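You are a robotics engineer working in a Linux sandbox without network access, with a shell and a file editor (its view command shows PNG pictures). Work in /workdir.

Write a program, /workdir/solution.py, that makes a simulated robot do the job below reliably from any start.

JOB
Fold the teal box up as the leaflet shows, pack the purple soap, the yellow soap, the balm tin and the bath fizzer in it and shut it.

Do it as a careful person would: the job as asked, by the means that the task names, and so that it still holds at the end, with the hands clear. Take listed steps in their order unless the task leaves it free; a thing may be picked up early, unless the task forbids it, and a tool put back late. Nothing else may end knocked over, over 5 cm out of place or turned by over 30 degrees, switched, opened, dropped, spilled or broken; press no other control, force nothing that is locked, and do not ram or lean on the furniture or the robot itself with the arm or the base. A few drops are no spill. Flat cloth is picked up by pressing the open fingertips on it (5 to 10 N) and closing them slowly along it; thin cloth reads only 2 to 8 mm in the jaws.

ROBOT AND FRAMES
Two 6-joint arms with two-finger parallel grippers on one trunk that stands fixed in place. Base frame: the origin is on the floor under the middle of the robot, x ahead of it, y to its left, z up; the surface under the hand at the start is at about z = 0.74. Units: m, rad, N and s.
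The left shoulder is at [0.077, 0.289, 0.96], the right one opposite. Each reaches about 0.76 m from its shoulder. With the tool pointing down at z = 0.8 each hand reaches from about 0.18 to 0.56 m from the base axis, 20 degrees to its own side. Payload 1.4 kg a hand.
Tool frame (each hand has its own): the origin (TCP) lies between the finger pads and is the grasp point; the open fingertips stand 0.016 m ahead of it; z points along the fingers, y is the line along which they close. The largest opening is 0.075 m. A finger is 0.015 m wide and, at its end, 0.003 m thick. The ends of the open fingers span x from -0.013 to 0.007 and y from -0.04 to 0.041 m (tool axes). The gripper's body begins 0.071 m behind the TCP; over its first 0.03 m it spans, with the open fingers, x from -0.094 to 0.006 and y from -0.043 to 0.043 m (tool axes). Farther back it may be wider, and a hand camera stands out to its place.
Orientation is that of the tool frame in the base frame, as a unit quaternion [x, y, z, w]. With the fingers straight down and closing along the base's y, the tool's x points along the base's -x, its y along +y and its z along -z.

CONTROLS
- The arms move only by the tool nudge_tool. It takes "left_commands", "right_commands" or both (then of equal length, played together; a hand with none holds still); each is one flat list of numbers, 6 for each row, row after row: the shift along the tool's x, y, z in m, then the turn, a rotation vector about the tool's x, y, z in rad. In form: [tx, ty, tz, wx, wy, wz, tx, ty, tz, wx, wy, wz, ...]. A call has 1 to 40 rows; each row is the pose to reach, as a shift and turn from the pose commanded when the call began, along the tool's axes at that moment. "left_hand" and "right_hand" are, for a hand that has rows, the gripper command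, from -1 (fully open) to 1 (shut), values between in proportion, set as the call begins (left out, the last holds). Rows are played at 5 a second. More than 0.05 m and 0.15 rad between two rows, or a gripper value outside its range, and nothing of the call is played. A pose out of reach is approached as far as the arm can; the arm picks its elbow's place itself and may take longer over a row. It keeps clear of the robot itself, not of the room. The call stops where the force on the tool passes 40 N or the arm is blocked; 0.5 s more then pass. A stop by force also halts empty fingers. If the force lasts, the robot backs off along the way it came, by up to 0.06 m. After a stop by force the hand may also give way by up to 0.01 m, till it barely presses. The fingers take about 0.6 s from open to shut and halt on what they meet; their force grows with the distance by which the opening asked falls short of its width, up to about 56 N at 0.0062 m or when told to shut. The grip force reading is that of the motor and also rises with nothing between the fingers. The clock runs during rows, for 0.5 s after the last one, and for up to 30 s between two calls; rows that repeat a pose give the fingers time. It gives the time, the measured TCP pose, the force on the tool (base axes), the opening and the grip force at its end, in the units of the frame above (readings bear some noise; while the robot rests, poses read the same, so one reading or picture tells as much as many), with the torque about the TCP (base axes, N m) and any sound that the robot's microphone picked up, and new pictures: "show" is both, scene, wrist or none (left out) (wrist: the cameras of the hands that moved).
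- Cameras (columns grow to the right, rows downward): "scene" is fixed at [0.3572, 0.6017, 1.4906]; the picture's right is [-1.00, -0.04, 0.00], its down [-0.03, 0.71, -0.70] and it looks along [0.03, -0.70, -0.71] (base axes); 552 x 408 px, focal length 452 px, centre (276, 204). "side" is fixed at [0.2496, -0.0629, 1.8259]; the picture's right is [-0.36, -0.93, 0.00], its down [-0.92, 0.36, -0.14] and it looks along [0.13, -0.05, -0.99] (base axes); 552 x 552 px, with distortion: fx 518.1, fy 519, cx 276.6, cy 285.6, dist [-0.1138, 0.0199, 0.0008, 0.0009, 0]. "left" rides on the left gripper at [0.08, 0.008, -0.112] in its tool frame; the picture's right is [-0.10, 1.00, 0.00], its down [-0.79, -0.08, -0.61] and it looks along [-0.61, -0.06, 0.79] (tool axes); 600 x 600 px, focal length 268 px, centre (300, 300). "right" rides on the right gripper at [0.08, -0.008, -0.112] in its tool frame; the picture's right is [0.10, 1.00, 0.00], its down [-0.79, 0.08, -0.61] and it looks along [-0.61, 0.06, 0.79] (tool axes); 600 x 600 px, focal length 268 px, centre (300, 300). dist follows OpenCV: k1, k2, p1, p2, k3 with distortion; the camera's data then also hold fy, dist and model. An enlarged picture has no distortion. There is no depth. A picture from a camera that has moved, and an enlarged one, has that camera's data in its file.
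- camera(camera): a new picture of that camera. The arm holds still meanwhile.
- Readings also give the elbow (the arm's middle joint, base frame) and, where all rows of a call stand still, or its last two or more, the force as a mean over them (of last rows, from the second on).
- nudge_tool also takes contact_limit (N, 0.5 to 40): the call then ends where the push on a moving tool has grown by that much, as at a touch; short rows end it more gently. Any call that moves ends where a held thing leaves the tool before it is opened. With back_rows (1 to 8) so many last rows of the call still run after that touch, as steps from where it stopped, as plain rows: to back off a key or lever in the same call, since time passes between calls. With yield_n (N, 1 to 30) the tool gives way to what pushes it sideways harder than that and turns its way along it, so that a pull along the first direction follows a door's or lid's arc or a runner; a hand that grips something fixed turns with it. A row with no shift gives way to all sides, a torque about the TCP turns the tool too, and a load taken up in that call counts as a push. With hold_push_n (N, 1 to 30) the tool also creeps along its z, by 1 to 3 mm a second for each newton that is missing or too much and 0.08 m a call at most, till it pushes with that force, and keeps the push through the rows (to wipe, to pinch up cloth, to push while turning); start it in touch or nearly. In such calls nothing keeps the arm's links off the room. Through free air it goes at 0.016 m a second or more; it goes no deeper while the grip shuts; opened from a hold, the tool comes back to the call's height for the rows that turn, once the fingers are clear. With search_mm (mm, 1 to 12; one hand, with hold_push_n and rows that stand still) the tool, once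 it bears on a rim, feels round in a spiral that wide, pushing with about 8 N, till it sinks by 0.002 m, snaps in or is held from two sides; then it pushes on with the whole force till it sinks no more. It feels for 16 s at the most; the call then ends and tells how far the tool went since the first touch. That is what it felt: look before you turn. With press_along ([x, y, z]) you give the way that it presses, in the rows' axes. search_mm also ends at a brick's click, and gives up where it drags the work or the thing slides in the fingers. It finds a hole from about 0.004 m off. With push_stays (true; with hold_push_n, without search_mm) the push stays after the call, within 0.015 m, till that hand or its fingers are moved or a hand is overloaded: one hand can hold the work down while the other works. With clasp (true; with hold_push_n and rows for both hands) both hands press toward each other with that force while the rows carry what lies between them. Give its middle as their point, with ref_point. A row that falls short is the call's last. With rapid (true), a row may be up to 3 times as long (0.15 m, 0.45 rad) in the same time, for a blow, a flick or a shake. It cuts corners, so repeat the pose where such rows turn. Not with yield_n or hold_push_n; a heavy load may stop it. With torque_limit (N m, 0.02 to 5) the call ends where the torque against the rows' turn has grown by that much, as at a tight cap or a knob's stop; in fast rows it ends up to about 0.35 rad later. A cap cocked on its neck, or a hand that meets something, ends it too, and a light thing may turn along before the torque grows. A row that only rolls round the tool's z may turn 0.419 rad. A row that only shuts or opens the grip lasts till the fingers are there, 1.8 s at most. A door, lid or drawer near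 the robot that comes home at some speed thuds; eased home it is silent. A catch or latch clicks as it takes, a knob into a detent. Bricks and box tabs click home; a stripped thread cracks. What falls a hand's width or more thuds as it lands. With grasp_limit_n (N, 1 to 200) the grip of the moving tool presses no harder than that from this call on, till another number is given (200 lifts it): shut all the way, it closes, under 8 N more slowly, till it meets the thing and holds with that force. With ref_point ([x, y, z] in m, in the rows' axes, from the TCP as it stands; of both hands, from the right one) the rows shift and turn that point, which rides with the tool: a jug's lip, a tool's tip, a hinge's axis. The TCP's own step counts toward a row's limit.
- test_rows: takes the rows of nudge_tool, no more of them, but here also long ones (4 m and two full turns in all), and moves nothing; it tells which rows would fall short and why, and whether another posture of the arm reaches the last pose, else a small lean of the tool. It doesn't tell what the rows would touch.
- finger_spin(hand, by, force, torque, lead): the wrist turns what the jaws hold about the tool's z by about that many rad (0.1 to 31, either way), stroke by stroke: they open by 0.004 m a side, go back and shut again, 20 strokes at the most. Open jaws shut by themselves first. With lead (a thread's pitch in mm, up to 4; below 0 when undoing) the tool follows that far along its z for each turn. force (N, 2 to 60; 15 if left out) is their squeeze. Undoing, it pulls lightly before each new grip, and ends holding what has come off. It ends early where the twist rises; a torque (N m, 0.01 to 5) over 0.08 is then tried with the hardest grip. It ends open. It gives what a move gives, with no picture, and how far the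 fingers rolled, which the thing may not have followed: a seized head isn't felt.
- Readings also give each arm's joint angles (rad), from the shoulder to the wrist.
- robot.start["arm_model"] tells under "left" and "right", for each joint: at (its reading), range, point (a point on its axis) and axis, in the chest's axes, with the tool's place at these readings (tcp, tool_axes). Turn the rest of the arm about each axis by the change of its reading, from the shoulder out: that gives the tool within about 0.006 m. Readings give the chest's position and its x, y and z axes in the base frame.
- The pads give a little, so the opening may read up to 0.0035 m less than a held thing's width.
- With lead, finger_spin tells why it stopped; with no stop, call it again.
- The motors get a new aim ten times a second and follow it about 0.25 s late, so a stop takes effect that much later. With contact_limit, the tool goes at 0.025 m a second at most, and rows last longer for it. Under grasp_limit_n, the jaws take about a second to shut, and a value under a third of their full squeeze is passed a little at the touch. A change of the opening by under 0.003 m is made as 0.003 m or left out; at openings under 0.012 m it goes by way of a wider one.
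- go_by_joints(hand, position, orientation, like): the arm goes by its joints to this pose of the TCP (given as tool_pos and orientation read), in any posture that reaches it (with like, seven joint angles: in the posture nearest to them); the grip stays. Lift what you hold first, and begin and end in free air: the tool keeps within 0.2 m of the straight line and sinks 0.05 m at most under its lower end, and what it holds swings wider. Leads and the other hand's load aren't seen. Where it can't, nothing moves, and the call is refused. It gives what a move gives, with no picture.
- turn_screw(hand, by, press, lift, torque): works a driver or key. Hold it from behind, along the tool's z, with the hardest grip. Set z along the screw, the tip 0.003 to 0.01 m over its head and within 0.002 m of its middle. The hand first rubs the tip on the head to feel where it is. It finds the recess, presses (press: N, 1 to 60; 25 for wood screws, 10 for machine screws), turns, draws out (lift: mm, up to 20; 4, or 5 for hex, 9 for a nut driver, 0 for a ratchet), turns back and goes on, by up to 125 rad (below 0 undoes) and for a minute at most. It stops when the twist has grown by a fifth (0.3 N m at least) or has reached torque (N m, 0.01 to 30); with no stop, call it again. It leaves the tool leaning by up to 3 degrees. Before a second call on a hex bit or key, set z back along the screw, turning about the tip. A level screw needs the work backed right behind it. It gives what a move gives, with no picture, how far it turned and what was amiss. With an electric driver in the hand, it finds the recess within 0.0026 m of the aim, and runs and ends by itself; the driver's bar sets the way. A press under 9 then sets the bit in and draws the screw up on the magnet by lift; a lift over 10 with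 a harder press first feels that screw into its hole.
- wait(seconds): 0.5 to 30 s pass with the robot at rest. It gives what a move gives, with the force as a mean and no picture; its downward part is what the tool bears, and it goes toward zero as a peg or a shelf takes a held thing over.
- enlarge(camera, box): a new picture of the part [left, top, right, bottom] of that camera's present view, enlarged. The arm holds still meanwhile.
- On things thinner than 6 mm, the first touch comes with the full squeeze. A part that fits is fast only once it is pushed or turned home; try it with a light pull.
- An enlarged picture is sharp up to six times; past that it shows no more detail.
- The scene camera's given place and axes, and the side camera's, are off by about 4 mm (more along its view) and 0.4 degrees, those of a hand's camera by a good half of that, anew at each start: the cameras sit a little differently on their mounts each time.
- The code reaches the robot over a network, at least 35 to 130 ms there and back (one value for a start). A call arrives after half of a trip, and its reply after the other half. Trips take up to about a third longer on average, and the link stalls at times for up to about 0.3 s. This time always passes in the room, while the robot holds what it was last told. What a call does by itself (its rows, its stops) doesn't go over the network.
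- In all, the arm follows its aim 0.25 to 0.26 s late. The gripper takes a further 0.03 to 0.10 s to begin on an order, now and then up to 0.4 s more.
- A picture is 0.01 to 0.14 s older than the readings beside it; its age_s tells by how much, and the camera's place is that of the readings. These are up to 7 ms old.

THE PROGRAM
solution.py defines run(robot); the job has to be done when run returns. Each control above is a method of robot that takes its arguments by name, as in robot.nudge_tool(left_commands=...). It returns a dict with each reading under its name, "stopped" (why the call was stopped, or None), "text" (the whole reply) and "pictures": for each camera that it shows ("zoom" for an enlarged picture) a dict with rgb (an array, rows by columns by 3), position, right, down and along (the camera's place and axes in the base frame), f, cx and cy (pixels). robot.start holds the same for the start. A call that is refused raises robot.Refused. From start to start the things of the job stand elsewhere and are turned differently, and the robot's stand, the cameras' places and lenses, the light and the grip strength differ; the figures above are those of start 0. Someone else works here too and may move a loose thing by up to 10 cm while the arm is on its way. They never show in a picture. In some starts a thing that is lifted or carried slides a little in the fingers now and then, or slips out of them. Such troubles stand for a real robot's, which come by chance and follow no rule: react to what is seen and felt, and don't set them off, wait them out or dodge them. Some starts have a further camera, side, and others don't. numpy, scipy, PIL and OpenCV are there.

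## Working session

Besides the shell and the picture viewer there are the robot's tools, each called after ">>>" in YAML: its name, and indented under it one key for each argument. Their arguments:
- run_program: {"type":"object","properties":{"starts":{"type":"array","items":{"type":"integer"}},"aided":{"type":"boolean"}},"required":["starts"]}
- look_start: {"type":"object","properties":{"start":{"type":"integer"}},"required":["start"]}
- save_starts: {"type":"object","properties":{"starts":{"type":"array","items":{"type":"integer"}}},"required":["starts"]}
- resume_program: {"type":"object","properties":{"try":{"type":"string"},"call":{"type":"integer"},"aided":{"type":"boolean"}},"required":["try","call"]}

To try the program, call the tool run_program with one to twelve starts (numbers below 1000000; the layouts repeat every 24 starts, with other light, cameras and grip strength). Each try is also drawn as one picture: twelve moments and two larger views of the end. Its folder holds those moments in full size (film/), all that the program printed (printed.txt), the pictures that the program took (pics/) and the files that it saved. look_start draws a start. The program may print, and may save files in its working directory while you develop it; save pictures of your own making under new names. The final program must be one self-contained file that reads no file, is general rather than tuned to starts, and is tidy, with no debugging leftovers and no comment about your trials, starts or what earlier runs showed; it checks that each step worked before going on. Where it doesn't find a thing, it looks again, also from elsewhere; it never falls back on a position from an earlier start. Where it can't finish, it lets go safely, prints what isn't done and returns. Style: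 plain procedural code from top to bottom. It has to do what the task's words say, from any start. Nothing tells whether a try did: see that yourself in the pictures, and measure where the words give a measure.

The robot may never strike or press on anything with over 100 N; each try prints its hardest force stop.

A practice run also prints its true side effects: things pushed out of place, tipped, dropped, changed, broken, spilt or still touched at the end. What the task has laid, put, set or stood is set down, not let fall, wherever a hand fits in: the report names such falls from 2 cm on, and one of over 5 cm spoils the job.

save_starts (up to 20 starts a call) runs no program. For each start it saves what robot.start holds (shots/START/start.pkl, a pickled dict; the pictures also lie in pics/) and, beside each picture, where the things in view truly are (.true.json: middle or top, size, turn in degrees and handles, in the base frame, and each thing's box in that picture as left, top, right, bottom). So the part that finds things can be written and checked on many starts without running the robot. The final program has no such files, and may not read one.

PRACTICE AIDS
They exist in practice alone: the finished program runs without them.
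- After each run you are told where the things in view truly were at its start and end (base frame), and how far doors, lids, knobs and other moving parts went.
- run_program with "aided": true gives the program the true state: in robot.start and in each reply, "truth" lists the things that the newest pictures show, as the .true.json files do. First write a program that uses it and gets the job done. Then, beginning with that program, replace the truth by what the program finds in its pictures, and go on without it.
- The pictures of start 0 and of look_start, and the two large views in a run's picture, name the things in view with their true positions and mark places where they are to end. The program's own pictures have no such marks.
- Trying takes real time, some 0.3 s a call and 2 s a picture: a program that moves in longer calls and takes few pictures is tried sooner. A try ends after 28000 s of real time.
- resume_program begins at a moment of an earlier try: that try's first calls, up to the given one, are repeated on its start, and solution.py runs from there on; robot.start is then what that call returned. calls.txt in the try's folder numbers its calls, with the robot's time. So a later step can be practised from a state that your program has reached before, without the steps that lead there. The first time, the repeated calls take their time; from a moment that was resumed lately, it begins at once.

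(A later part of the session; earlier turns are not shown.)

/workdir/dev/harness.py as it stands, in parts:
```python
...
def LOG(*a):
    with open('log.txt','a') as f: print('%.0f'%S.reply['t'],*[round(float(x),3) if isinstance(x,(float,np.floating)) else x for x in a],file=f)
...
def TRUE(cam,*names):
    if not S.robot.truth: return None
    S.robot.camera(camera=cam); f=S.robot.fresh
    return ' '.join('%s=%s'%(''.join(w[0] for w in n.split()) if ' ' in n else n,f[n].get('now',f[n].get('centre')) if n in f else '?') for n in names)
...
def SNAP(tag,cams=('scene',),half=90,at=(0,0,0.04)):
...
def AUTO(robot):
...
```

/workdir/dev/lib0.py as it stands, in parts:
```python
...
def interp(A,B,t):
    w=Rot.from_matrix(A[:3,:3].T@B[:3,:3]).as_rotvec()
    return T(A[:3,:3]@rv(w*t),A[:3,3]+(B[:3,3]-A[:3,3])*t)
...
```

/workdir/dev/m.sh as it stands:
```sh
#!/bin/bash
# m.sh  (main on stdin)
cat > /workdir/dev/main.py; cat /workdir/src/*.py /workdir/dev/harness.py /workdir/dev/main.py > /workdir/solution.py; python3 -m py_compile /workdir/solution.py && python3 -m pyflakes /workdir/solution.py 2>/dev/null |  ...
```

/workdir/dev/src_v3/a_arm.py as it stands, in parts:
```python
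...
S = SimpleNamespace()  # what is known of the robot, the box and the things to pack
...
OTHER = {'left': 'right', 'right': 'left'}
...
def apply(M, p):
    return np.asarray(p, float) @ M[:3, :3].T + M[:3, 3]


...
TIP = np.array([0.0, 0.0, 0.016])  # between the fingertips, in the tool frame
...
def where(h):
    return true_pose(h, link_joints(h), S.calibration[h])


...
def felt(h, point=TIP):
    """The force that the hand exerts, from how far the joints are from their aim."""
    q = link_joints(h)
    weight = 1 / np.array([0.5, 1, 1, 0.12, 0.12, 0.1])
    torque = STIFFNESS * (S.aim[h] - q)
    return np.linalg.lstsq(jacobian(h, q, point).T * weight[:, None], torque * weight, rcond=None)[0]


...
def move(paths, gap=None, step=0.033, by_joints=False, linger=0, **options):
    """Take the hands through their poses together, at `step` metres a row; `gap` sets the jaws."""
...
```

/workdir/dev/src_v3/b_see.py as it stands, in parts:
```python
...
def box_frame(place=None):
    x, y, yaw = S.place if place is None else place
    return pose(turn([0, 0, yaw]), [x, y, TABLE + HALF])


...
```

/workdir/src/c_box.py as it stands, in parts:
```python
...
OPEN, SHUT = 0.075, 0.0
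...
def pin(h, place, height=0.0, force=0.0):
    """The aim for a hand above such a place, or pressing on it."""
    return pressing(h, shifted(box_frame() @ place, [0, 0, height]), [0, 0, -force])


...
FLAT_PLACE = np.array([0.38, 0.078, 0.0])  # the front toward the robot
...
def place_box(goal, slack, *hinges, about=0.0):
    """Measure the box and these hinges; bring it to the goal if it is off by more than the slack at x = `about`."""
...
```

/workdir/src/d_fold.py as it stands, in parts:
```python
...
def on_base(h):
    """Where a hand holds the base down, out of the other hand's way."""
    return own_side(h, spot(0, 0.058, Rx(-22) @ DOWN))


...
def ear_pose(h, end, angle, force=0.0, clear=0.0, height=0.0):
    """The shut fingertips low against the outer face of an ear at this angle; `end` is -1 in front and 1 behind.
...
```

```bash
cd /workdir && cat src/c_box.py src/g_run.py dev/harness.py
```

```text
# ---------------------------------------------------------------- looking round and backing off

OPEN, SHUT = 0.075, 0.0


def own_side(h, M):
    """A pose given for the left hand, mirrored if the hand is the right one."""
    flip = np.diag([1.0, SIGN[h], 1.0, 1.0])
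    return flip @ M @ flip


def home(h):
    return own_side(h, pose(DOWN, [0.30, 0.14, 0.95]))


def aside(h):
    return own_side(h, pose(DOWN, [0.30, 0.25, 0.95]))


def go_home(hands=HANDS):
    move({h: home(h) for h in hands}, {h: OPEN for h in hands}, by_joints=True, grasp_limit_n=200)
    for h in S.adrift & set(hands):
        regain(h)


def rise(hands, height):
    """Lift the fingertips straight up to a height above the table."""
    move({h: shifted(aimed(h), [0, 0, max(0.0, TABLE + height - apply(aimed(h), TIP)[2])]) for h in hands})


def back_off():
    """Let go of whatever is held and take both hands up and home."""
    for _ in range(3):
        try:
            relax(*HANDS)
            move({}, {h: min(OPEN, jaws(h) + 0.014) for h in HANDS}, linger=2, grasp_limit_n=200)
            rise(HANDS, 0.1)
            return go_home()
        except Failed:
            pass


def persist(step, *args, tries=4):
    """Do a step; where it fails, back off and try again."""
    for failures in range(tries):
        S.failures = failures
        try:
            return step(*args)
        except Failed as failure:
            LOG('!!FAILED', step.__name__, [a for a in args if isinstance(a, str)], failure)
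            if failures == tries - 1:
                raise
            back_off()


def views_from(R, place, middle=0.0):
    """Pictures from both hands, the left one at this pose and the right one opposite, about the line y = `middle`."""
    move({h: shifted(own_side(h, pose(R, place)), [0, middle, 0]) for h in HANDS}, {h: OPEN for h in HANDS},
         by_joints=True, linger=1)
    return take_views()


def find_blank(middle):
    """Look at the flat box in postures like those of the work, calibrate on it and note the things in view."""
    S.balance = {}
    views = [view for R, place in (
        (DOWN, (0.30, 0.14, 0.95)), (DOWN, (0.27, 0.13, 0.86)), (DOWN, (0.42, 0.13, 0.86)),
        (Rz(-90) @ DOWN, (0.38, 0.16, 0.86)), (Rx(-40) @ Rz(-90) @ DOWN, (0.40, 0.15, 0.86)),
        (Rx(-45) @ DOWN, (0.36, 0.15, 0.84)), (Ry(-30) @ DOWN, (0.38, 0.13, 0.93)),
        (Rz(25) @ DOWN, (0.31, 0.14, 0.88))) for view in views_from(R, place, middle)]
    if not any(calibrate(views, yaw) for yaw in (0, np.pi)):
        raise Failed('the flat box was not found')
    S.things.update(spot_things(views))


def find_box(*hinges):
    """Measure the box and these hinges from above, and from elsewhere if it isn't seen there."""
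    for R, place in ((DOWN, (0.30, 0.14, 0.95)), (Rz(-50) @ DOWN, (0.33, 0.22, 0.95)),
                     (Ry(-25) @ DOWN, (0.34, 0.18, 0.97))):
        if locate(views_from(R, place), hinges):
            LOG('found', S.place, {k: round(S.folds[k]) for k in hinges})
            return
    raise Failed('the box was not found')


def look(h, *hinges):
    """Measure the box from where a hand hovers, and make sure that it still lies where the hand expects it."""
    place = S.place
    if not locate(take_views([h]), hinges):
        raise Failed('the box was lost from sight')
    if np.linalg.norm((S.place - place) * [1, 1, 0.15]) > 0.025:
        raise Failed('the box has been moved')


# ---------------------------------------------------------------- hands on the box

def spot(x, y, R):
    """A place on the flat card for the shut fingertips, with the hand's orientation, in the box frame."""
    return pose(R, [x, y, HALF + 0.0015] - R @ TIP)


def pin(h, place, height=0.0, force=0.0):
    """The aim for a hand above such a place, or pressing on it."""
    return pressing(h, shifted(box_frame() @ place, [0, 0, height]), [0, 0, -force])


def hinge(name, along=0.0):
    """A crease's frame: x along it, y toward the flat flap's edge, z out of the inner face of its parent."""
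    p = PANELS[name]
    axes = np.c_[p.axis, np.cross([0, 0, 1], p.axis), [0, 0, 1]]
    return panel_poses(S.place, S.folds)[p.parent] @ pose(axes, p.point + along * p.axis)


def at_hinge(h, F, camera, lean, place, outward=0.0, force=(0, 0)):
    """The aim for a hand that closes across the crease F, leans outward and has its camera toward `camera` degrees.

    The point this far outward from between the fingertips is put at `place`, (y, z) in F, and presses with `force`."""
    flip = 1 if F[:2, 0] @ cos_sin(camera) < 0 else -1
    R = Rx(-lean) @ Rz(90 - 90 * flip) @ DOWN
    point = TIP + [0, flip * outward, 0]
    return pressing(h, F @ pose(R, [0, *place] - R @ point), F[:3, :3] @ [0, *force], point)


def in_hinge(h, F, outward=0.0):
    """Where the point this far outward from between the fingertips is, as (y, z) in F."""
    M = np.linalg.inv(F) @ where(h)
    return apply(M, TIP + [0, np.sign(M[1, 1]) * outward, 0])[1:]


def on_wall(h, name, along, camera, lean, radius=0.019):
    """The fingers round a flap that stands up, their tips this far from its crease."""
    return at_hinge(h, hinge(name, along), camera, lean, polar(radius, S.folds[name]))


def grip_wall(force, h, *wall):
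    """Come down round such a flap and grip it."""
    move({h: on_wall(h, *wall, 0.08)}, {h: 0.034}, by_joints=True)
    move({h: on_wall(h, *wall)}, step=0.02)
    move({}, {h: SHUT}, linger=4, grasp_limit_n=force)
    LOG('gripped', jaws(h))
    if not 0.001 < jaws(h) < 0.014:
        raise Failed('the card is not between the fingers')


def let_go(h):
    move({}, {h: 0.034}, linger=1, grasp_limit_n=200)
    rise([h], 0.085)


# ---------------------------------------------------------------- placing the box

FLAT_PLACE = np.array([0.38, 0.078, 0.0])  # the front toward the robot
TURNED_PLACE = np.array([0.367, -0.055, np.pi / 2])  # the front to the right, the lid to the left
PIVOT = np.array([0.38, 0.11])  # where there is room to turn the blank round
TURNED = Rz(-90)  # from the base's axes to those of the turned box
CAMERA, BODY = np.array([0.1, 0.0, -0.112]), np.array([-0.094, 0.0, -0.09])  # the hand's outermost points


def body_margin(M):
    """Millimetres to spare between a hand at this pose and the robot's trunk."""
    return 1000 * (apply(M, [CAMERA, BODY])[:, 0].min() - 0.17)


def next_place(goal):
    """Where the next stroke takes the flat blank. For a long turn it goes to the pivot first and is turned there."""
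    yaw = S.place[2]
    if abs(goal[2] - yaw) < 1:
        return goal
    if np.linalg.norm(apply(box_frame(), [0.04, 0, 0])[:2] - PIVOT) < 0.05:
        yaw += 0.8 * np.sign(goal[2] - yaw)
    return np.array([*(PIVOT - polar(0.04, np.degrees(yaw))), yaw])


def slide_blank(goal):
    """Press on the flat blank with both hands, far apart, and slide it. They go past the goal, because they slip."""
    start, beyond = S.place, np.array([0.018, 0.018, 0.13])
    end = goal + np.clip(0.45 * (goal - start), -beyond, beyond)
    midway = (start + end)[2] / 2
    across = turn([0, 0, -midway]) @ [0, 0.12 + 0.035 * np.sin(midway) ** 2, 0]

    def on_blank(h, x, place, height):
        R = turn([0, 0, place[2] - midway]) @ own_side(h, pose(Rx(-15) @ Rz(-30) @ DOWN, 0))[:3, :3]
        return pose(R, apply(box_frame(place), [x, 0, HALF + 0.001 + height] + SIGN[h] * across) - R @ TIP)

    def ease(x):
        poses = [(h, on_blank(h, x, place, z)) for h in HANDS for place in (start, end) for z in (0, 0.06)]
        return min(min(reach_margin(h, M), body_margin(M), 20) for h, M in poses)

    def aim(h, place, height, force=0, drag=0):
        return pressing(h, on_blank(h, hub, place, height), drag * np.clip(felt(h), -4, 4) * [1, 1, 0] - [0, 0, force])

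    hub = max((0.02, 0.05, -0.01, 0.08, -0.04, 0.19), key=ease)
    LOG('slide', start, goal, hub, ease(hub))
    move({h: aim(h, start, 0.06) for h in HANDS}, {h: SHUT for h in HANDS}, by_joints=True)
    move({h: [aim(h, start, 0.01), aim(h, start, 0), aim(h, start, 0, 5)] for h in HANDS}, step=0.012)
    for t in (0.15, 0.35, 0.55, 0.78, 1, 1):
        move({h: aim(h, start + (end - start) * [t * t, t, t], 0, 5, 1) for h in HANDS}, step=0.012)
    move({h: [aim(h, end, 0.002), aim(h, end, 0.06)] for h in HANDS})
    S.place = goal


def drag_box(goal, walls):
    """Take the box by the handiest of these walls and drag it."""
    shifts = [box_frame(S.place + t * (goal - S.place)) @ np.linalg.inv(box_frame()) for t in np.linspace(0, 1, 7)]

    def ease(h, M):
        return min(reach_margin(h, M), reach_margin(h, shifted(M, [0, 0, 0.06])), body_margin(M), 60 + 500 * SIGN[h] * M[1, 3])

    grips = [(h, name, 0, np.degrees(S.place[2]) + camera, lean) for h in HANDS for name in walls
             for camera in ((90, 270) if name == 'front' else (0, 180)) for lean in (0, -8)]
    best = max(grips, key=lambda g: min(ease(g[0], T @ on_wall(*g)) for T in shifts))
    h, grip = best[0], on_wall(*best)
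    LOG('drag', h, grip[:3, 3], min(ease(h, T @ grip) for T in shifts))
    move({OTHER[h]: aside(OTHER[h])}, by_joints=True)
    grip_wall(15, *best)
    move({h: [T @ grip for T in shifts]}, step=0.02, linger=1)
    push_along(h, [shifts[-1] @ grip], 2)
    S.place = goal
    let_go(h)


def place_box(goal, slack, *hinges, about=0.0):
    """Measure the box and these hinges; bring it to the goal if it is off by more than the slack at x = `about`."""
    for allowed in [slack / 2 if S.failures > 1 else slack] + [slack] * 8:
        find_box(*hinges)
        off = apply(box_frame() - box_frame(goal), [about, 0, 0]) + [0, 0, 0.15 * (S.place - goal)[2]]
        if np.linalg.norm(off) < allowed:
            return
        walls = [name for name in ('left side', 'right side') if S.folds[name] > 45]
        if walls:
            drag_box(goal, ['front'] if S.folds['inner'] > 80 else walls)
        else:
            slide_blank(next_place(goal))
    raise Failed('the box could not be brought into reach')


# ---------------------------------------------------------------- the job

def clear_table():
    """Move the things aside and the blank to where both hands see it well, and calibrate anew there."""
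    persist(find_blank, 0)
    for name in sorted(THINGS, key=lambda n: -abs(S.things.get(n, [0, 1])[1])):
        persist(park, name, tries=8)
    CHECK('cleared')
    persist(place_box, FLAT_PLACE, 0.02)
    persist(find_blank, 0.06)
    CHECK('placed')


def fold_tray():
    for step in (crease_side, fold_side, fold_ears):
        for h in HANDS:
            persist(step, h, tries=6)
        CHECK(step.__name__)
    for step in (crease_front, crease_top, lock_front):
        persist(step)
        CHECK(step.__name__)


def pack_things():
    for name in sorted(THINGS, key=lambda n: abs(S.things[n][1])):
        persist(pack, name, tries=8)
    S.things = {}
    CHECK('packed')


def shut_lid():
    for name in LID_FLAPS:
        persist(fold_flap, name, tries=7)
    CHECK('flaps')
    persist(crease_back)
    CHECK('back')
    persist(shut_box)


def run(robot):
    begin(robot)
    stages = {'making room': clear_table, 'folding the box up': fold_tray, 'packing the things': pack_things,
              'shutting the box': shut_lid}
    for done, stage in enumerate(stages.values()):
        try:
            stage()
        except Failed as failure:
            back_off()
            print(f'Stopped because {failure}. Not done: {", ".join(list(stages)[done:])}.')
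            return
    print('The box is folded, packed and shut.')


import pickle, os, traceback
np.set_printoptions(precision=4, suppress=True, linewidth=200)
def LOG(*a):
    with open('log.txt','a') as f: print('%.0f'%S.reply['t'],*[round(float(x),3) if isinstance(x,(float,np.floating)) else x for x in a],file=f)
class Spy:
    def __init__(s,r,n=0): s.r=r; s.n=n; s.start=r.start; s.Refused=r.Refused; s.truth={}; s.take(r.start)
    def take(s,r):
        if 'truth' in r: s.fresh={('tuck' if 'flap' in t['name'] else t['name'].replace('teal box ','').replace('teal ','').replace('lid wing','wing')):t for t in r['truth']}; s.truth.update(s.fresh)
    def __getattr__(s,k):
        def f(**kw):
            r=getattr(s.r,k)(**kw); s.n+=1; s.take(r)
            if k in('nudge_tool','wait'):
                if r['stopped'] or 'out of reach' in r['text']:
                    LOG('!!STOP',s.n,r['stopped'],[l[-110:] for l in r['text'].split('\n') if 'reach' in l]); S.stops=getattr(S,'stops',0)+1
                    if S.stops>getattr(S,'max_stops',8): raise RuntimeError('stops')
                for l in r['text'].split('\n'):
                    if any(w in l.lower() for w in('sound','click','thud','crack','heard','leant')): LOG('!!',l[:150])
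            return r
        return f
def TRUE(cam,*names):
    if not S.robot.truth: return None
    S.robot.camera(camera=cam); f=S.robot.fresh
    return ' '.join('%s=%s'%(''.join(w[0] for w in n.split()) if ' ' in n else n,f[n].get('now',f[n].get('centre')) if n in f else '?') for n in names)
def ALL(tag=''):
    if not S.robot.truth: return
    t={}
    for c in ('left','right','scene'): S.robot.camera(camera=c); t.update(S.robot.fresh)
    LOG(tag,' '.join('%s=%s'%(''.join(w[0] for w in n.split()) if ' ' in n else n,v['now']) for n,v in sorted(t.items()) if 'now' in v and abs(v['now'])>0.5),[t['box'][k] for k in('centre','yaw','tilt')] if 'box' in t else '')
def SNAP(tag,cams=('scene',),half=90,at=(0,0,0.04)):
    for c in cams:
        if c in HANDS: im=S.robot.camera(camera=c)['pictures'][c]['rgb']
        else:
            p=S.robot.start['pictures'].get(c) or S.fixed.get(c)
            if p is None: continue
            d=apply(box_frame(),at)-p['position']; z=d@p['along']; u,v=p['cx']+p['f']*(d@p['right'])/z,p['cy']+p['f']*(d@p['down'])/z
            im=S.robot.enlarge(camera=c,box=[int(max(0,u-half)),int(max(0,v-half*.74)),int(min(552,u+half)),int(min(408 if c=='scene' else 552,v+half*.74))])['pictures']['zoom']['rgb']
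        S.snaps=getattr(S,'snaps',0)+1
        cv2.imwrite('snap%02d_%s_%s.png'%(S.snaps,tag,c[:2]),im[...,::-1])
def CHECK(name):
    pickle.dump(({k:v for k,v in vars(S).items() if k not in('robot','reply','snaps')},S.robot.n,S.robot.truth),open('ck_'+name+'.pkl','wb')); LOG('== checkpoint',name,'call',S.robot.n)
def START(robot,ck=None):
    begin(Spy(robot)); S.fixed={c:{k:v for k,v in p.items() if k!='rgb'} for c,p in robot.start['pictures'].items()}
    if ck:
        d,n,t=pickle.load(open('/workdir/runs/'+ck+'.pkl','rb')); vars(S).update(d); S.robot.n=n; S.robot.truth={**t,**S.robot.truth}
_run = run
def run(robot):
    try: main(robot)
    except Exception: LOG(traceback.format_exc()[-900:])
def ZOOM(h,tag,point,half=30):
    p=S.robot.camera(camera=h)['pictures'][h]; d=apply(reading(h),point)-p['position']; z=d@p['along']; u,v=p['cx']+p['f']*(d@p['right'])/z,p['cy']+p['f']*(d@p['down'])/z
    im=S.robot.enlarge(camera=h,box=[int(u-half),int(v-half),int(u+half),int(v+half)])['pictures']['zoom']['rgb']
    S.snaps=getattr(S,'snaps',0)+1; cv2.imwrite('snap%02d_%s.png'%(S.snaps,tag),im[...,::-1])
_play = play_rows
def play_rows(rows, gap, options):
    for h, r in rows.items():
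        q = np.array(r); over = np.maximum(JOINT_LOW - q, q - JOINT_HIGH).max(0)
        if over.max() > -0.02: LOG('!!LIMIT', h, 'joint', int(over.argmax()) + 1, round(float(np.degrees(over.max())), 1), 'call', S.robot.n + 1, traceback.extract_stack()[-3].name)
    _play(rows, gap, options)
_locate = locate
def locate(views, hinges=()):
    import copy
    before = copy.deepcopy({k: v for k, v in vars(S).items() if k not in ('robot', 'reply')})
    raw = copy.deepcopy(views)
    ok = _locate(views, hinges)
    a = agreement(views) if ok else 0
    if not ok or a < 0.975 or sum(v.matches for v in views) < 80:
        LOG('!!LOOK', ok, a, [v.matches for v in views], 'call', S.robot.n)
        if not ok: pickle.dump((before, raw, hinges), open('look%d.pkl' % S.robot.n, 'wb'))
    return ok

FRONT = ('front wall', 'wall top', 'inner wall')
LID = ('back wall', 'lid', 'tuck', 'left wing', 'right wing')
def TELL(tag):
    LOG(tag, jaws('right'), TRUE('right', *FRONT, 'left side', 'right side', 'left front ear', 'right front ear'), in_hinge('right', hinge('front'), -jaws('right') / 2 - 0.002), felt('right').round(1))
def TELL_LID(tag):
    LOG(tag, TRUE('left', 'back wall', 'lid', 'tuck'), in_hinge('right', hinge('front'), 0.017), felt('right').round(1))
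def AUTO(robot):
    import glob
    r=robot.start; best=[]
    for f in glob.glob('/workdir/runs/*/log.txt'):
        if int(f.split('/')[-2][:3])<91: continue
        for l in open(f):
            w=l.split()
            if '== checkpoint' in l and abs(float(w[0])-r['t'])<2:
                ck=f.split('/')[-2]+'/ck_'+w[3]; d=pickle.load(open('/workdir/runs/'+ck+'.pkl','rb'))[0]
                best.append((np.linalg.norm(d['at']-np.r_[r['left_tool_pos'],r['right_tool_pos']]) if 'at' in d else 1e-3+sum(np.linalg.norm(d['command'][h][:3,3]-r[h+'_tool_pos']) for h in HANDS),ck))
    START(robot,min(best)[1]); LOG('## from',sorted(best)[:3])
_CHECK=CHECK
def CHECK(name):
    S.at=np.r_[S.reply['left_tool_pos'],S.reply['right_tool_pos']]; _CHECK(name)
_spot_things = spot_things
def DUMP(views, tag=''):
    if not S.robot.truth: return
    for v in views:
        S.dumps = getattr(S, 'dumps', 0) + 1
        pickle.dump(dict(rgb=np.float16(v.rgb), C=camera_pose(v), f=v.f, centre=v.centre, hand=v.hand, tag=tag, balance=S.balance,
                         truth={n: S.robot.truth[n] for n in list(THINGS) + ['box'] if n in S.robot.truth}), open('view%03d.pkl' % S.dumps, 'wb'))
def spot_things(views, *a):
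    DUMP(views)
    return _spot_things(views, *a)
```

```bash
cd /workdir && cat src/e_carry.py src/f_lid.py; dev/l.sh | grep "s=" | cut -d' ' -f2- | pr -4 -t -w 160
```

```text
# ---------------------------------------------------------------- moving the things

PAD = np.array([-0.003, 0.0, 0.009])  # the middle of a grip on a thing, in the tool frame
PARKING = {'left': [(0.33, 0.44), (0.425, 0.44), (0.51, 0.40)], 'right': [(0.33, -0.36), (0.33, -0.46), (0.41, -0.41)]}
SLOTS = {'left': [(0.031, 0.042), (0.031, -0.034)], 'right': [(-0.02, 0.042), (-0.02, -0.034)]}


def find_thing(name):
    """Look for a thing from above both sides of the table, and from elsewhere if it isn't there."""
    for R, place in ((DOWN, (0.38, 0.30, 0.97)), (Ry(-30) @ DOWN, (0.49, 0.18, 0.95)),
                     (Rz(-60) @ DOWN, (0.32, 0.42, 0.94)), (Rz(-90) @ DOWN, (0.36, 0.15, 0.94)),
                     (Rz(40) @ Ry(-20) @ DOWN, (0.46, 0.36, 0.95)), (DOWN, (0.42, 0.12, 0.93)),
                     (DOWN, (0.30, 0.14, 0.95))):
        seen = spot_things(views_from(R, place))
        S.things.update(seen)
        if name in seen:
            return
    raise Failed(f'the {name} was not found')


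def grasp(place, camera, lean, height=0.0):
    """The fingers round a thing at this place, with the camera toward `camera` degrees."""
    R = Rz(camera - 180) @ DOWN @ Ry(lean)
    return pose(R, [place[0], place[1], TABLE + 0.014 + height] - R @ PAD)


def rated_grasps(h, name, place, lean, turns):
    """The grasps at a place that are within the arm's range, as (cost, camera), the camera at these turns from its yaw."""
    others = np.array([p[:2] for n, p in S.things.items() if n != name] + [(0, 0)])
    rated = []
    for camera in np.degrees(place[2]) + np.array(turns):
        M = grasp(place, camera, lean)
        margin = min(reach_margin(h, M), reach_margin(h, shifted(M, [0, 0, 0.08])))
        ahead = apply(M, [CAMERA, BODY])[:, 0]
        room = np.linalg.norm(apply(M, [[0, 0.043, 0], [0, -0.043, 0]])[:, None, :2] - others, axis=2).min()
        tight = max(0, 0.18 - ahead.min()) + max(0, 0.05 - room) + (h == 'right') * max(0, ahead.max() - 0.48) / 4
        if margin > 1:
            rated.append((abs(ik(h, M)[5]) + max(0, 12 - margin) + 400 * tight, camera))
    return rated


def plan_carry(name, goals, packing):
    """The handiest way to take a thing to one of these goals (hand, place), if it can be, unlike those tried before."""
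    start, thing, plans = S.things[name], THINGS[name], []
    grips = [(thing.width, (0, 180) if thing.length else range(0, 360, 15))]
    if thing.length and not packing:
        grips.append((thing.length, (90, 270)))
    for (h, goal), lean in product(goals, (0, -15, -30) if packing else (0, -15, 15, -30, 30, -42)):
        ends = rated_grasps(h, name, goal, lean, range(0, 360, 180 if packing else 30))
        for (width, turns), (toll, last) in product(grips, sorted(ends)[:1]):
            for cost, camera in rated_grasps(h, name, start, lean, turns):
                R = grasp(start, camera, lean)[:3, :3]
                cost += sum(5 for earlier in S.tried if np.linalg.norm(rotvec(earlier.T @ R)) < 0.2)
                plans.append(SimpleNamespace(cost=cost + toll + 0.1 * abs(lean) + 8 * (width > thing.width), hand=h,
                                             goal=goal, lean=lean, width=width, first=camera, last=last, yaw=start[2]))
    for plan in sorted(plans, key=lambda p: p.cost)[:60]:
        path = [grasp(start, plan.first, plan.lean, z) for z in (0.07, 0)] + [grasp(plan.goal, plan.last, plan.lean, z) for z in (0, 0.08)]
        if reachable(plan.hand, [shifted(M, [-0.01, 0, 0]) for M in path]):
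            S.tried.append(path[0][:3, :3])
            return plan


def look_at(h, name):
    """Measure a thing from where the hand hovers, or else search for it. Tells how far it is from where it was."""
    place = S.things[name]
    seen = spot_things(take_views([h]))
    S.things.update(seen)
    if name not in seen:
        LOG('!!UNSEEN', name)
        rise([h], 0.1)
        find_thing(name)
        return np.inf
    return np.linalg.norm(seen[name][:2] - place[:2])


def lay_flat(h, M):
    """Grip a soap that stands on its edge at this pose, and tip it onto its face."""
    move({h: M}, step=0.02)
    move({}, {h: SHUT}, linger=3, grasp_limit_n=15)
    tipped = max((M @ pose(Rx(angle), PAD - Rx(angle) @ PAD) for angle in (45, -45)), key=lambda T: reach_margin(h, T))
    move({h: tipped}, step=0.02)
    move({}, {h: 0.045}, linger=2, grasp_limit_n=200)
    move({h: shifted(tipped, -0.06 * tipped[:3, 2])}, step=0.015)


def pick_up(name, plan):
    """Look at the thing from close by and grip it. Gives the direction of the camera."""
    h, camera = plan.hand, plan.first
    for height, slack in ((0.07, 0.015), (0.042, 0.008)):
        move({h: grasp(S.things[name], camera, plan.lean, height)}, {h: OPEN}, by_joints=True, linger=1)
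        shift = look_at(h, name)
        turned = (np.degrees(S.things[name][2] - plan.yaw) + 90) % 180 - 90 if THINGS[name].length else 0
        if shift > slack or abs(turned) > 15:
            raise Failed(f'the {name} is not where it was seen')
        camera = plan.first + turned
    if S.on_edge[name]:
        lay_flat(h, grasp(S.things[name], camera, plan.lean, 0.018))
        raise Failed(f'the {name} stood on its edge')
    move({h: grasp(S.things[name], camera, plan.lean, 0.026)}, step=0.02)
    settle({h: grasp(S.things[name], camera, plan.lean, 0.026)}, (OPEN - plan.width) / 6)
    move({h: grasp(S.things[name], camera, plan.lean)}, step=0.02, linger=1)
    LOG('round', name, apply(where(h), PAD), felt(h).round(1))
    if apply(where(h), PAD)[2] > TABLE + 0.021:
        raise Failed(f'the fingers did not come down round the {name}')
    move({}, {h: SHUT}, linger=3, grasp_limit_n=15)
    LOG('gripped', name, S.things[name], vars(plan), jaws(h))
    if abs(jaws(h) - plan.width) > 0.006:
        raise Failed(f'the {name} is not between the fingers')
    return camera


def carry(name, plan, gate=None):
    """Carry a thing low over the table and set it down at its goal.

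    A gate is the way into the box: a point outside it, a point inside it and the height between them."""
    first = pick_up(name, plan)
    h, goal, lean, last = plan.hand, plan.goal, plan.lean, plan.last
    start, steps = S.things[name], np.linspace(0, 1, 9)
    places = start[:2] + steps[:, None] * ((gate[0] if gate else goal)[:2] - start[:2])
    change = ik(h, grasp(goal, last, lean)) - ik(h, grasp(start, first, lean))
    last += 360 * round((first - last + SIGN[h] * np.degrees(change[5] - change[0])) / 360)  # the way that the wrist can turn
    crowded = any(np.linalg.norm(places - p[:2], axis=1).min() < 0.08 for n, p in S.things.items() if n != name)
    path = [grasp(p, first + t * (last - first), lean, 0.034 if crowded else 0.014) for p, t in zip(places, steps)]
    if gate:
        path += [grasp(p, last, lean, gate[2]) for p in (gate[0], gate[0], gate[1], goal)]
    move({h: path}, step=0.025)
    move({h: grasp(goal, last, lean, 0.002 if gate else -0.001)}, step=0.012, linger=1)
    LOG('down', name, jaws(h), apply(where(h), PAD), felt(h).round(1))
    move({}, {h: plan.width + 0.011}, linger=1, grasp_limit_n=200)
    move({h: grasp(goal, last, lean, 0.08)}, step=0.025)
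    S.things[name], S.tried = goal, []
    move({}, {h: OPEN}, linger=1)
    off = look_at(h, name)
    LOG('lies', name, off)


def room_at(place, name):
    """How far a place is from the other things."""
    return min([np.linalg.norm(p[:2] - place[:2]) for n, p in S.things.items() if n != name] + [1])


def parked(name):
    return min(np.linalg.norm(S.things[name][:2] - place) for h in HANDS for place in PARKING[h]) < 0.03


def park(name):
    """Move a thing to the side, out of the way of the box."""
    if name not in S.things:
        find_thing(name)
    if parked(name):
        return
    move({h: aside(h) for h in HANDS}, {h: OPEN for h in HANDS}, by_joints=True)
    goals = [(h, np.array([*max(PARKING[h], key=lambda p: min(0.088, room_at(p, name))), 0.0])) for h in HANDS]
    plan = plan_carry(name, [(h, goal) for h, goal in goals if room_at(goal, name) > 0.06 and SIGN[h] * S.things[name][1] > -0.08], False)
    if not plan:
        del S.things[name]
        raise Failed(f'the {name} is out of reach')
    carry(name, plan)
    go_home()
    if not parked(name):
        raise Failed(f'the {name} could not be moved aside')


def packed(name):
    x, y, _ = apply(np.linalg.inv(box_frame()), [*S.things[name][:2], TABLE])
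    return abs(x) < 0.05 and abs(y) < 0.065


def pack(name):
    """Put a thing in a free quarter of the box: over the front wall from the right, between the ears from the left."""
    place_box(TURNED_PLACE, 0.025)
    if name not in S.things:
        find_thing(name)
    if packed(name):
        return
    B, h = box_frame(), 'left' if S.things[name][1] > S.place[1] else 'right'
    x, y = max(SLOTS[h] + SLOTS[OTHER[h]], key=lambda p: min(0.045, room_at(apply(B, [*p, 0]), name)))
    lane, height = (0, 0.036) if h == 'left' else (y, 0.05)
    move({OTHER[h]: aside(OTHER[h])}, by_joints=True)
    plan = plan_carry(name, [(h, np.array([*apply(B, [x, y, 0])[:2], S.place[2] + np.pi / 2]))], True)
    if plan:
        carry(name, plan, (apply(B, [0.125 * SIGN[h], lane, 0]), apply(B, [x, lane, 0]), height))
    else:
        park(name)
    if not packed(name):
        raise Failed(f'the {name} is not in the box')


# ---------------------------------------------------------------- the lid

# For each flap of the lid: where the box has to lie; the flap's width, the place along its crease and the direction of the
# left hand's camera, for creasing and for folding; where the right hand holds the lid, how far and how long the flap is
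# folded; and the least angle at which it must stay. The wings have to pass the sides by themselves; the tuck keeps some spring.
LID_FLAPS = {
    'right wing': SimpleNamespace(place=TURNED_PLACE + [-0.003, 0, 0], crease=(0.034, -0.2, 90), edge=(0.034, -0.21, 270),
                                  fold=(spot(0.15, 0.055, TURNED @ Rx(28) @ Rz(120) @ DOWN), 166, 5), least=86),
    'left wing': SimpleNamespace(place=TURNED_PLACE + [0.014, -0.005, 0], crease=(0.034, 0.22, 90), edge=(0.034, 0.22, 90),
                                 fold=(spot(0.155, -0.053, TURNED @ Rx(28) @ Rz(30) @ DOWN), 166, 5), least=86),
    'tuck': SimpleNamespace(place=TURNED_PLACE + [0.008, 0, 0], crease=(0.035, 0, 180), edge=(0.035, 0, 180),
                            fold=(spot(0.165, 0, TURNED @ Rx(25) @ DOWN), 114, 0.5), least=45)}
TUCK_GAP = 0.034  # the right hand's opening while it works on the lid


def fold_flap(name):
    flap = LID_FLAPS[name]
    place_box(flap.place, 0.016, name, about=0.2)
    if S.folds[name] < 10:
        crease(name, *flap.crease)
        place_box(flap.place, 0.016, name, about=0.2)
    move({'right': aside('right'), 'left': pose(Rz(flap.edge[2] - 180) @ DOWN, (0.38, 0.18, 0.9))}, {'left': 0.026}, by_joints=True)
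    fold_over('left', name, *flap.edge, *flap.fold)
    move({'right': aside('right')}, by_joints=True)
    if S.folds[name] < flap.least:
        raise Failed(f'the {name} does not stay in')


def crease_back():
    """Lift the lid by its tuck to break the back wall's crease. A pull keeps the lid's own crease straight."""
    place_box(TURNED_PLACE, 0.02, 'tuck', 'back', 'lid')
    if S.folds['back'] > 13:
        return
    hold = spot(0.066, 0.012, TURNED @ Rx(10) @ Rz(-12) @ DOWN)
    move({'right': pin('right', hold, 0.06)}, {'right': SHUT}, by_joints=True)
    grip_wall(28, 'left', 'tuck', 0, 180, 35)
    S.folds.update(back=0, lid=0)
    F, grip = hinge('back'), on_wall('left', 'tuck', 0, 180, 35)

    def swung(angle, pull=0):
        tip = apply(F @ pose(Rx(angle), 0) @ np.linalg.inv(F), apply(grip, TIP))
        R = turn(np.radians(0.65 * angle) * F[:3, 0]) @ grip[:3, :3]
        return pressing('left', pose(R, tip - R @ TIP), F[:3, :3] @ [0, *polar(pull, angle + 14)])

    move({'right': [pin('right', hold, 0.012), pin('right', hold), pin('right', hold, 0, 24)]}, step=0.015)
    move({'left': [swung(angle, pull) for angle, pull in ((8, 3), (18, 8), (30, 10), (42, 10), (55, 7))]}, step=0.012)
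    LOG('lifted', TRUE('left', *LID), felt('left').round(1))
    pause(2.5)
    move({'left': [swung(45, 2), swung(30), swung(18)]}, step=0.02)
    move({'right': [pin('right', hold), pin('right', hold, 0.07)]}, step=0.015)
    move({}, {'left': 0.05}, linger=2, grasp_limit_n=200)
    move({'left': shifted(aimed('left'), [0, 0, 0.06])})
    S.folds.update(back=18, tuck=50)
    find_box('back', 'lid')
    ALL('back')
    if S.folds['back'] < 13:
        raise Failed('the back wall could not be creased')


def behind(lean, place, force=(0, 0)):
    """The left hand's aim at the back crease of the turned box."""
    return at_hinge('left', hinge('back'), 180, lean, place, 0, force)


def push_lid_over():
    """Lift the lid that lies back, and the back wall with it, and push on until the lid's crease gives."""
    move({'left': [behind(lean, (y, z), (-n, 0)) for lean, y, z, n in (
        (60, 0.125, 0.05, 0), (60, 0.09, 0.075, 0.5), (58, 0.05, 0.087, 1), (52, 0.02, 0.088, 1.2),
        (45, -0.005, 0.086, 1.5))]}, step=0.013)
    push_along('left', [behind(lean, (y, z)) for lean, y, z in (
        (40, -0.018, 0.082), (36, -0.028, 0.078), (36, -0.038, 0.075), (36, -0.046, 0.072))], 8)
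    move({'left': behind(36, (in_hinge('left', hinge('back'))[0] - 0.002, 0.069), (-0.5, -2))}, step=0.01)


def push_back_wall():
    """Under a lid that is creased already, push on the wall itself; else the wings would come down on the ears."""
    move({'left': [behind(lean, (y, z), (-n, 0)) for lean, y, z, n in (
        (60, 0.06, 0.02, 0), (50, 0.025, 0.031, 0.5), (45, 0.008, 0.037, 1.5), (40, 0, 0.038, 3))]}, step=0.013, linger=1)
    move({'left': [behind(36, (-0.004, 0.05), (-2.5, 0)), behind(36, (-0.012, 0.052), (-1, -2))]}, step=0.008, linger=1)


def raise_lid():
    """Get under the lid and stand the back wall up, with the right hand as a stop in front."""
    move({'left': behind(45, (0.23, 0.13)), 'right': front(35, (0.008, 0.07))}, {h: SHUT for h in HANDS}, by_joints=True)
    move({'left': [behind(60, place) for place in ((0.235, 0.03), (0.2, 0.012), (0.16, 0.015))],
          'right': [front(35, (0.008, 0.012)), front(35, (0.008, 0)), front(35, (0.008, 0), force=(0, -20))]}, step=0.02)
    if S.folds['back'] + S.folds['lid'] > 70:
        push_back_wall()
    else:
        push_lid_over()
    move({'right': [front(35, (0.008, 0.002)), front(25, (0.035, 0.02)), front(15, (0.035, 0.07))]}, step=0.02)
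    move({'right': front(15, (0.04, 0.13))}, {'right': TUCK_GAP})
    S.folds.update(back=90, lid=55, tuck=50)
    look('right', 'lid')
    LOG('raised', S.place, S.folds['lid'], TRUE('left', *LID), in_hinge('left', hinge('back')), felt('left').round(1))
    if not 25 < S.folds['lid'] < 75:
        raise Failed('the lid does not lean over the box')


def tuck_in():
    """With the left hand as a stop behind the box, lead the tuck in behind the inner wall."""
    def on_tuck(tilt, slope, clear=0.0, force=0.0):
        """The outer fingertip on the tuck, the lid `tilt` degrees above level and the tuck `slope` degrees below."""
        corner = [-0.153, 0.044 + clear] + polar(0.143, tilt)
        lean = np.degrees(np.arcsin((polar(0.023, tilt + slope)[1] + HALF) / (TUCK_GAP + 0.002))) - tilt + 9
        return front(lean, corner + polar(0.023, -slope) + polar(HALF, 90 - slope), TUCK_GAP / 2, (-force, 0))

    move({'right': [on_tuck(32, 22, 0.06), on_tuck(46, 8, 0.02), on_tuck(46, 8, 0.004)]}, step=0.02)
    move({'right': [on_tuck(40, 16), on_tuck(33, 27), on_tuck(26, 42, 0, 0.5)]}, step=0.01)
    TELL_LID('taken')
    move({'left': [behind(30, (0, 0.075)), behind(20, (0.025, 0.055)), behind(10, (0.02, 0.012)), behind(8, (0.006, 0.008))]},
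         step=0.015)
    settle({'left': behind(8, (0.006, 0.008))})
    move({'left': [behind(8, (0.006, 0)), behind(8, (0.006, 0), (0, -20))]}, step=0.012)
    for tilt, slope in ((25, 52), (25, 66), (23, 80), (20, 88), (17, 92), (14, 94)):
        push_along('right', [on_tuck(tilt, slope, 0, 1)], 5.5, 0.008)
        TELL_LID((tilt, slope))
        if np.linalg.norm(felt('right')[:2]) > 8:
            raise Failed('the tuck does not give')
    gap = TUCK_GAP + 0.006
    move({'right': [front(lean, (y, 0.051), gap / 2, (-n, -1)) for lean, y, n in ((26, -0.017, 3), (16, -0.012, 1.5), (6, -0.006, 0))]},
         {'right': gap}, step=0.01, linger=1)
    TELL_LID('handed')
    press_lid()
    move({'left': [behind(8, (0.009, 0.002)), behind(8, (0.03, 0.03)), behind(15, (0.09, 0.1))]}, step=0.015)


def on_lid(height):
    """The right hand's inner fingertip over the lid's front edge."""
    return leading(jaws('right'), 12, (-0.026, height))


def press_lid():
    """Press the lid's front edge down, and keep it there while its creases settle. Tells whether it went all the way."""
    move({'right': on_lid(0.051)}, step=0.008)
    push_along('right', [on_lid(z) for z in (0.047, 0.045, 0.043, 0.043)], 10, 0.005)
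    TELL_LID('down')
    down = np.linalg.norm(felt('right')) < 8
    pause(8)
    move({'right': on_lid(0.11)}, step=0.015)
    return down


def measure_lid():
    """Tell from above whether the lid lies back, stands or is down. Gives the angle by which it is open."""
    views = views_from(DOWN, (0.30, 0.2, 0.95))
    states = [{**S.folds, 'back': back, 'lid': lid, 'tuck': tuck} for back, lid, tuck in
              ((14, 6, 50), (30, 15, 50), (50, 28, 50), (52, 49, 55), (89, 78, 94), (89, 91, 90))]
    S.folds = max(states, key=lambda folds: cover(views, folds))
    LOG('state', [round(cover(views, f)) for f in states])
    find_box(*(['lid'] if S.folds['back'] > 80 else ['back', 'lid']))
    ALL('lid')
    return 180 - S.folds['back'] - S.folds['lid']


def shut_box():
    if measure_lid() > 30:
        place_box(TURNED_PLACE, 0.03, 'back', 'lid')
        raise_lid()
        tuck_in()
        if measure_lid() > 30:
            raise Failed('the lid springs open')
    move({'left': aside('left')}, {'right': 0.05}, by_joints=True)
    move({'right': on_lid(0.13)}, by_joints=True)
    if not press_lid() or measure_lid() > 5:
        raise Failed('the lid does not stay shut')
0 ls=86.7 lbe=13.7 7.0 0.2		0 ls=80.2 lfe=12.3 7.0 0.6		0 rs=83.4 rbe=12.9 8.0 0.7		0 rs=78.1 rfe=5.1 8.0 0.7
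12 ls=91.4 lbe=18.1 7.0 1.1		12 ls=83.8 lfe=21.5 8.0 1.1		12 rs=90.7 rbe=17.6 9.0 1.1		12 rs=88.7 rfe=9.2 10.0 0.8
25 ls=87.1 lbe=35.9 9.0 1.2		25 ls=82.6 lfe=39.0 15.0 1.1		25 rs=87.5 rbe=38.8 10.0 1.4		25 rs=91.5 rfe=18.3 11.0 2.0
40 ls=87.1 lbe=43.2 11.0 1.6		40 ls=82.3 lfe=47.0 17.0 1.0		40 rs=88.6 rbe=43.6 12.0 2.0		40 rs=91.5 rfe=18.8 13.0 3.2
55 ls=88.4 lbe=55.8 15.0 1.3		55 ls=82.8 lfe=47.1 17.0 1.0		55 rs=92.0 rbe=57.1 15.0 2.1		55 rs=91.5 rfe=26.9 13.0 2.8
70 ls=90.5 lbe=75.7 16.0 1.2		70 ls=86.3 lfe=59.3 17.0 1.1		70 rs=92.6 rbe=60.2 16.0 3.8		70 rs=92.5 rfe=37.9 13.0 3.5
85 ls=89.8 lbe=92.5 18.0 1.0		85 ls=86.8 lfe=82.0 17.0 1.8		85 rs=92.6 rbe=60.5 16.0 4.9		85 rs=93.3 rfe=38.3 13.0 5.3
100 ls=88.0 lbe=113.6 18.0 0.9		100 ls=86.8 lfe=101.2 17.0 1.8		100 rs=92.6 rbe=63.9 16.0 5.6		100 rs=93.3 rfe=38.2 13.0 6.4
115 ls=86.8 lbe=127.5 18.0 1.2		115 ls=85.3 lfe=120.5 18.0 1.1		115 rs=92.4 rbe=76.2 15.0 5.6		115 rs=93.3 rfe=37.9 13.0 7.6
138 ls=81.0 lbe=147.4 18.0 0.8		145 ls=74.2 lfe=147.9 18.0 1.0		138 rs=92.3 rbe=76.9 15.0 5.2		145 rs=93.1 rfe=41.3 13.0 7.4
```

```bash
cd /workdir && dev/m.sh <<'EOF'
def ears(h):
    g, ears = OTHER[h], {1: h + ' back ear', -1: h + ' front ear'}
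    place_box(FLAT_PLACE, 0.025, h + ' side', *ears.values())
    hold = on_base(g)
    move({g: pin(g, hold, 0.07)}, {g: SHUT, h: SHUT}, by_joints=True)
    move({g: [pin(g, hold, 0.015), pin(g, hold), pin(g, hold, 0, 15)]}, step=0.015)
    for end in ears:
        move({h: ear_pose(h, end, 0, 0, 0.02, 0.06)}, by_joints=True)
        move({h: ear_pose(h, end, 0, 0, 0.02)}, step=0.02)
        for angle in (0, 12, 25, 40, 55, 70, 85, 100, 115, 138 if end > 0 else 145):
            move({h: ear_pose(h, end, angle, np.interp(angle, [0, 25, 55], [1, 2.5, 1]))}, step=0.016)
            LOG(angle,TRUE(h,h+' side',ears[end]),(1000*apply(np.linalg.inv(box_frame())@where(h),TIP)).round(),felt(h).round(1))
            if h=='right' and angle in (25,70): SNAP('e%d_%d'%(end,angle),('scene','right'),half=60,at=(end*0.06,-0.08,0.03))
        move({h: [ear_pose(h, end, angle, 0, 0.003) for angle in (115, 95, 75)]
              + [ear_pose(h, end, 65, 0, 0.008, 0.06)]}, step=0.02)
        S.folds[ears[end]] = 85
    move({g: [pin(g, hold), pin(g, hold, 0.07)]}, step=0.02)
def main(robot):
    AUTO(robot)
    ears('left'); ears('right')
EOF
sed -n 1,110p src/b_see.py
```

```text
# ---------------------------------------------------------------- the box as a model
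# Box frame: origin in the middle of the base, on the card's middle plane; x toward the lid, y to the left.

HALF = 0.00135  # half the card's thickness


def mirrored(points):
    return points + [(x, -y) for x, y in points[::-1]]


def panel(parent, point, axis, corners):
    """A panel of the flat blank (given in mm) with points along the edges of both its faces."""
    p = np.array(corners) / 1000
    if np.sum(p[:, 0] * np.roll(p[:, 1], -1) - p[:, 1] * np.roll(p[:, 0], -1)) < 0:
        p = p[::-1]
    rim, along = [], []
    for a, b in zip(p, np.roll(p, -1, 0)):
        length = np.linalg.norm(b - a)
        count = max(1, round(length / 0.005))
        for z in (HALF, -HALF):
            rim += [[*(a + (b - a) * (i + 0.5) / count), z] for i in range(count)]
            along += [[*((b - a) / length), 0]] * count
    grid = np.mgrid[-0.17:0.3:0.014, -0.133:0.135:0.014].reshape(2, -1).T
    face = [[*g, 0] for g in grid if cv2.pointPolygonTest(np.float32(p * 1000), tuple(g * 1000), False) > 0]
    return SimpleNamespace(parent=parent, point=np.array([*point, 0]) / 1000, axis=np.array([*axis, 0.0]),
                           corners=p, rim=np.array(rim), along=np.array(along), face=np.array(face).reshape(-1, 3))


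def blank():
    panels = {
        'base': panel(None, (0, 0), (1, 0), mirrored([(-76.5, 91.5), (76.5, 91.5)])),
        'front': panel('base', (-76.5, 0), (0, 1), mirrored([(-119.5, 92.5), (-76.5, 92.5)])),
        'top': panel('front', (-119.5, 0), (0, 1), mirrored([(-126.5, 92.5), (-119.5, 92.5)])),
        'inner': panel('top', (-126.5, 0), (0, 1), mirrored(
            [(-167.5, 34), (-170.5, 34), (-170.5, 66.5), (-167.5, 66.5), (-167.5, 85.5), (-126.5, 88.5)])),
        'back': panel('base', (76.5, 0), (0, -1), mirrored([(76.5, 91.5), (120.5, 91.5)])),
        'lid': panel('back', (120.5, 0), (0, -1), mirrored([(120.5, 88), (263.5, 88)])),
        'tuck': panel('lid', (263.5, 0), (0, -1), mirrored([(263.5, 82), (298.6, 70.5)]))}
    wall = [(-74.4, 91.5), (74.4, 91.5), (74.4, 134.4), (-74.4, 134.4)]
    wing = [(126.5, 88), (127.5, 94), (132, 101), (142.5, 109), (164, 122), (243.6, 122), (257, 88)]
    for h, s in SIGN.items():
        panels[h + ' side'] = panel('base', (0, 91.5 * s), (s, 0), [(x, s * y) for x, y in wall])
        for name, end, tip in ((' front ear', -1, 129.2), (' back ear', 1, 124)):
            ear = [(73.3, 95), (tip, 95), (tip, 122), (tip - 20.4, 132.6), (73.3, 132.6)]
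            panels[h + name] = panel(h + ' side', (73.3 * end, 0), (0, -end), [(end * x, s * y) for x, y in ear])
        panels[h + ' wing'] = panel('lid', (0, 88 * s), (s, 0), [(x, s * y) for x, y in wing])
    return panels


PANELS = blank()


def box_frame(place=None):
    x, y, yaw = S.place if place is None else place
    return pose(turn([0, 0, yaw]), [x, y, TABLE + HALF])


def panel_poses(place, folds):
    poses = {'base': box_frame(place)}
    for name, p in PANELS.items():
        if p.parent:
            R = turn(p.axis * np.radians(folds.get(name, 0)))
            poses[name] = poses[p.parent] @ pose(R, p.point - R @ p.point)
    return poses


# ---------------------------------------------------------------- pictures

GRIPPER = np.s_[380:, 105:525]  # the part of a hand camera's picture that shows the gripper's body


def make_view(h, picture):
    """A hand camera's picture, colour-balanced on the card and sorted into card, background and the rest."""
    rgb = cv2.GaussianBlur(picture['rgb'].astype(np.float32), (0, 0), 0.7)
    total = rgb.sum(2) + 12
    card = ((rgb[..., 1] - rgb[..., 0]) / total > 0.12) & ((rgb[..., 2] - rgb[..., 0]) / total > 0.08)
    if h not in S.balance and card.sum() > 3000:
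        S.balance[h] = np.float32([40, 80, 74] / np.median(rgb[card], 0))
    rgb *= S.balance.get(h, 1)
    red, green, blue = cv2.split(rgb)
    total = red + green + blue + 12
    teal = np.minimum(green - red, 1.3 * (blue - red)) / total
    clear = (teal < 0.03) & ((((red - blue) / total > 0.125) & (total > 100)) | (total > 260))
    clear[GRIPPER] = False
    given = pose(np.c_[picture['right'], picture['down'], picture['along']], picture['position'])
    return SimpleNamespace(hand=h, rgb=rgb, red=red, teal=teal, clear=np.float32(clear),
                           vote=np.float32(teal > 0.1) - clear, f=picture['f'],
                           centre=np.array([picture['cx'], picture['cy']]), q=link_joints(h),
                           mount=np.linalg.inv(reading(h)) @ given, error=np.zeros(6))


def take_views(hands=HANDS):
    return [make_view(h, S.robot.camera(camera=h)['pictures'][h]) for h in hands]


def camera_pose(view, calibration=None):
    c = S.calibration[view.hand] if calibration is None else calibration
    return nudged(true_pose(view.hand, view.q, c) @ pose(turn(c[12:]), c[9:12]) @ view.mount, view.error)


def nudged(C, e):
    return pose(turn(e[3:]) @ C[:3, :3], C[:3, 3] + e[:3])


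def project(view, C, points):
    d = (points - C[:3, 3]) @ C[:3, :3]
    return d[..., :2] / np.maximum(d[..., 2:], 0.001) * view.f + view.centre
```

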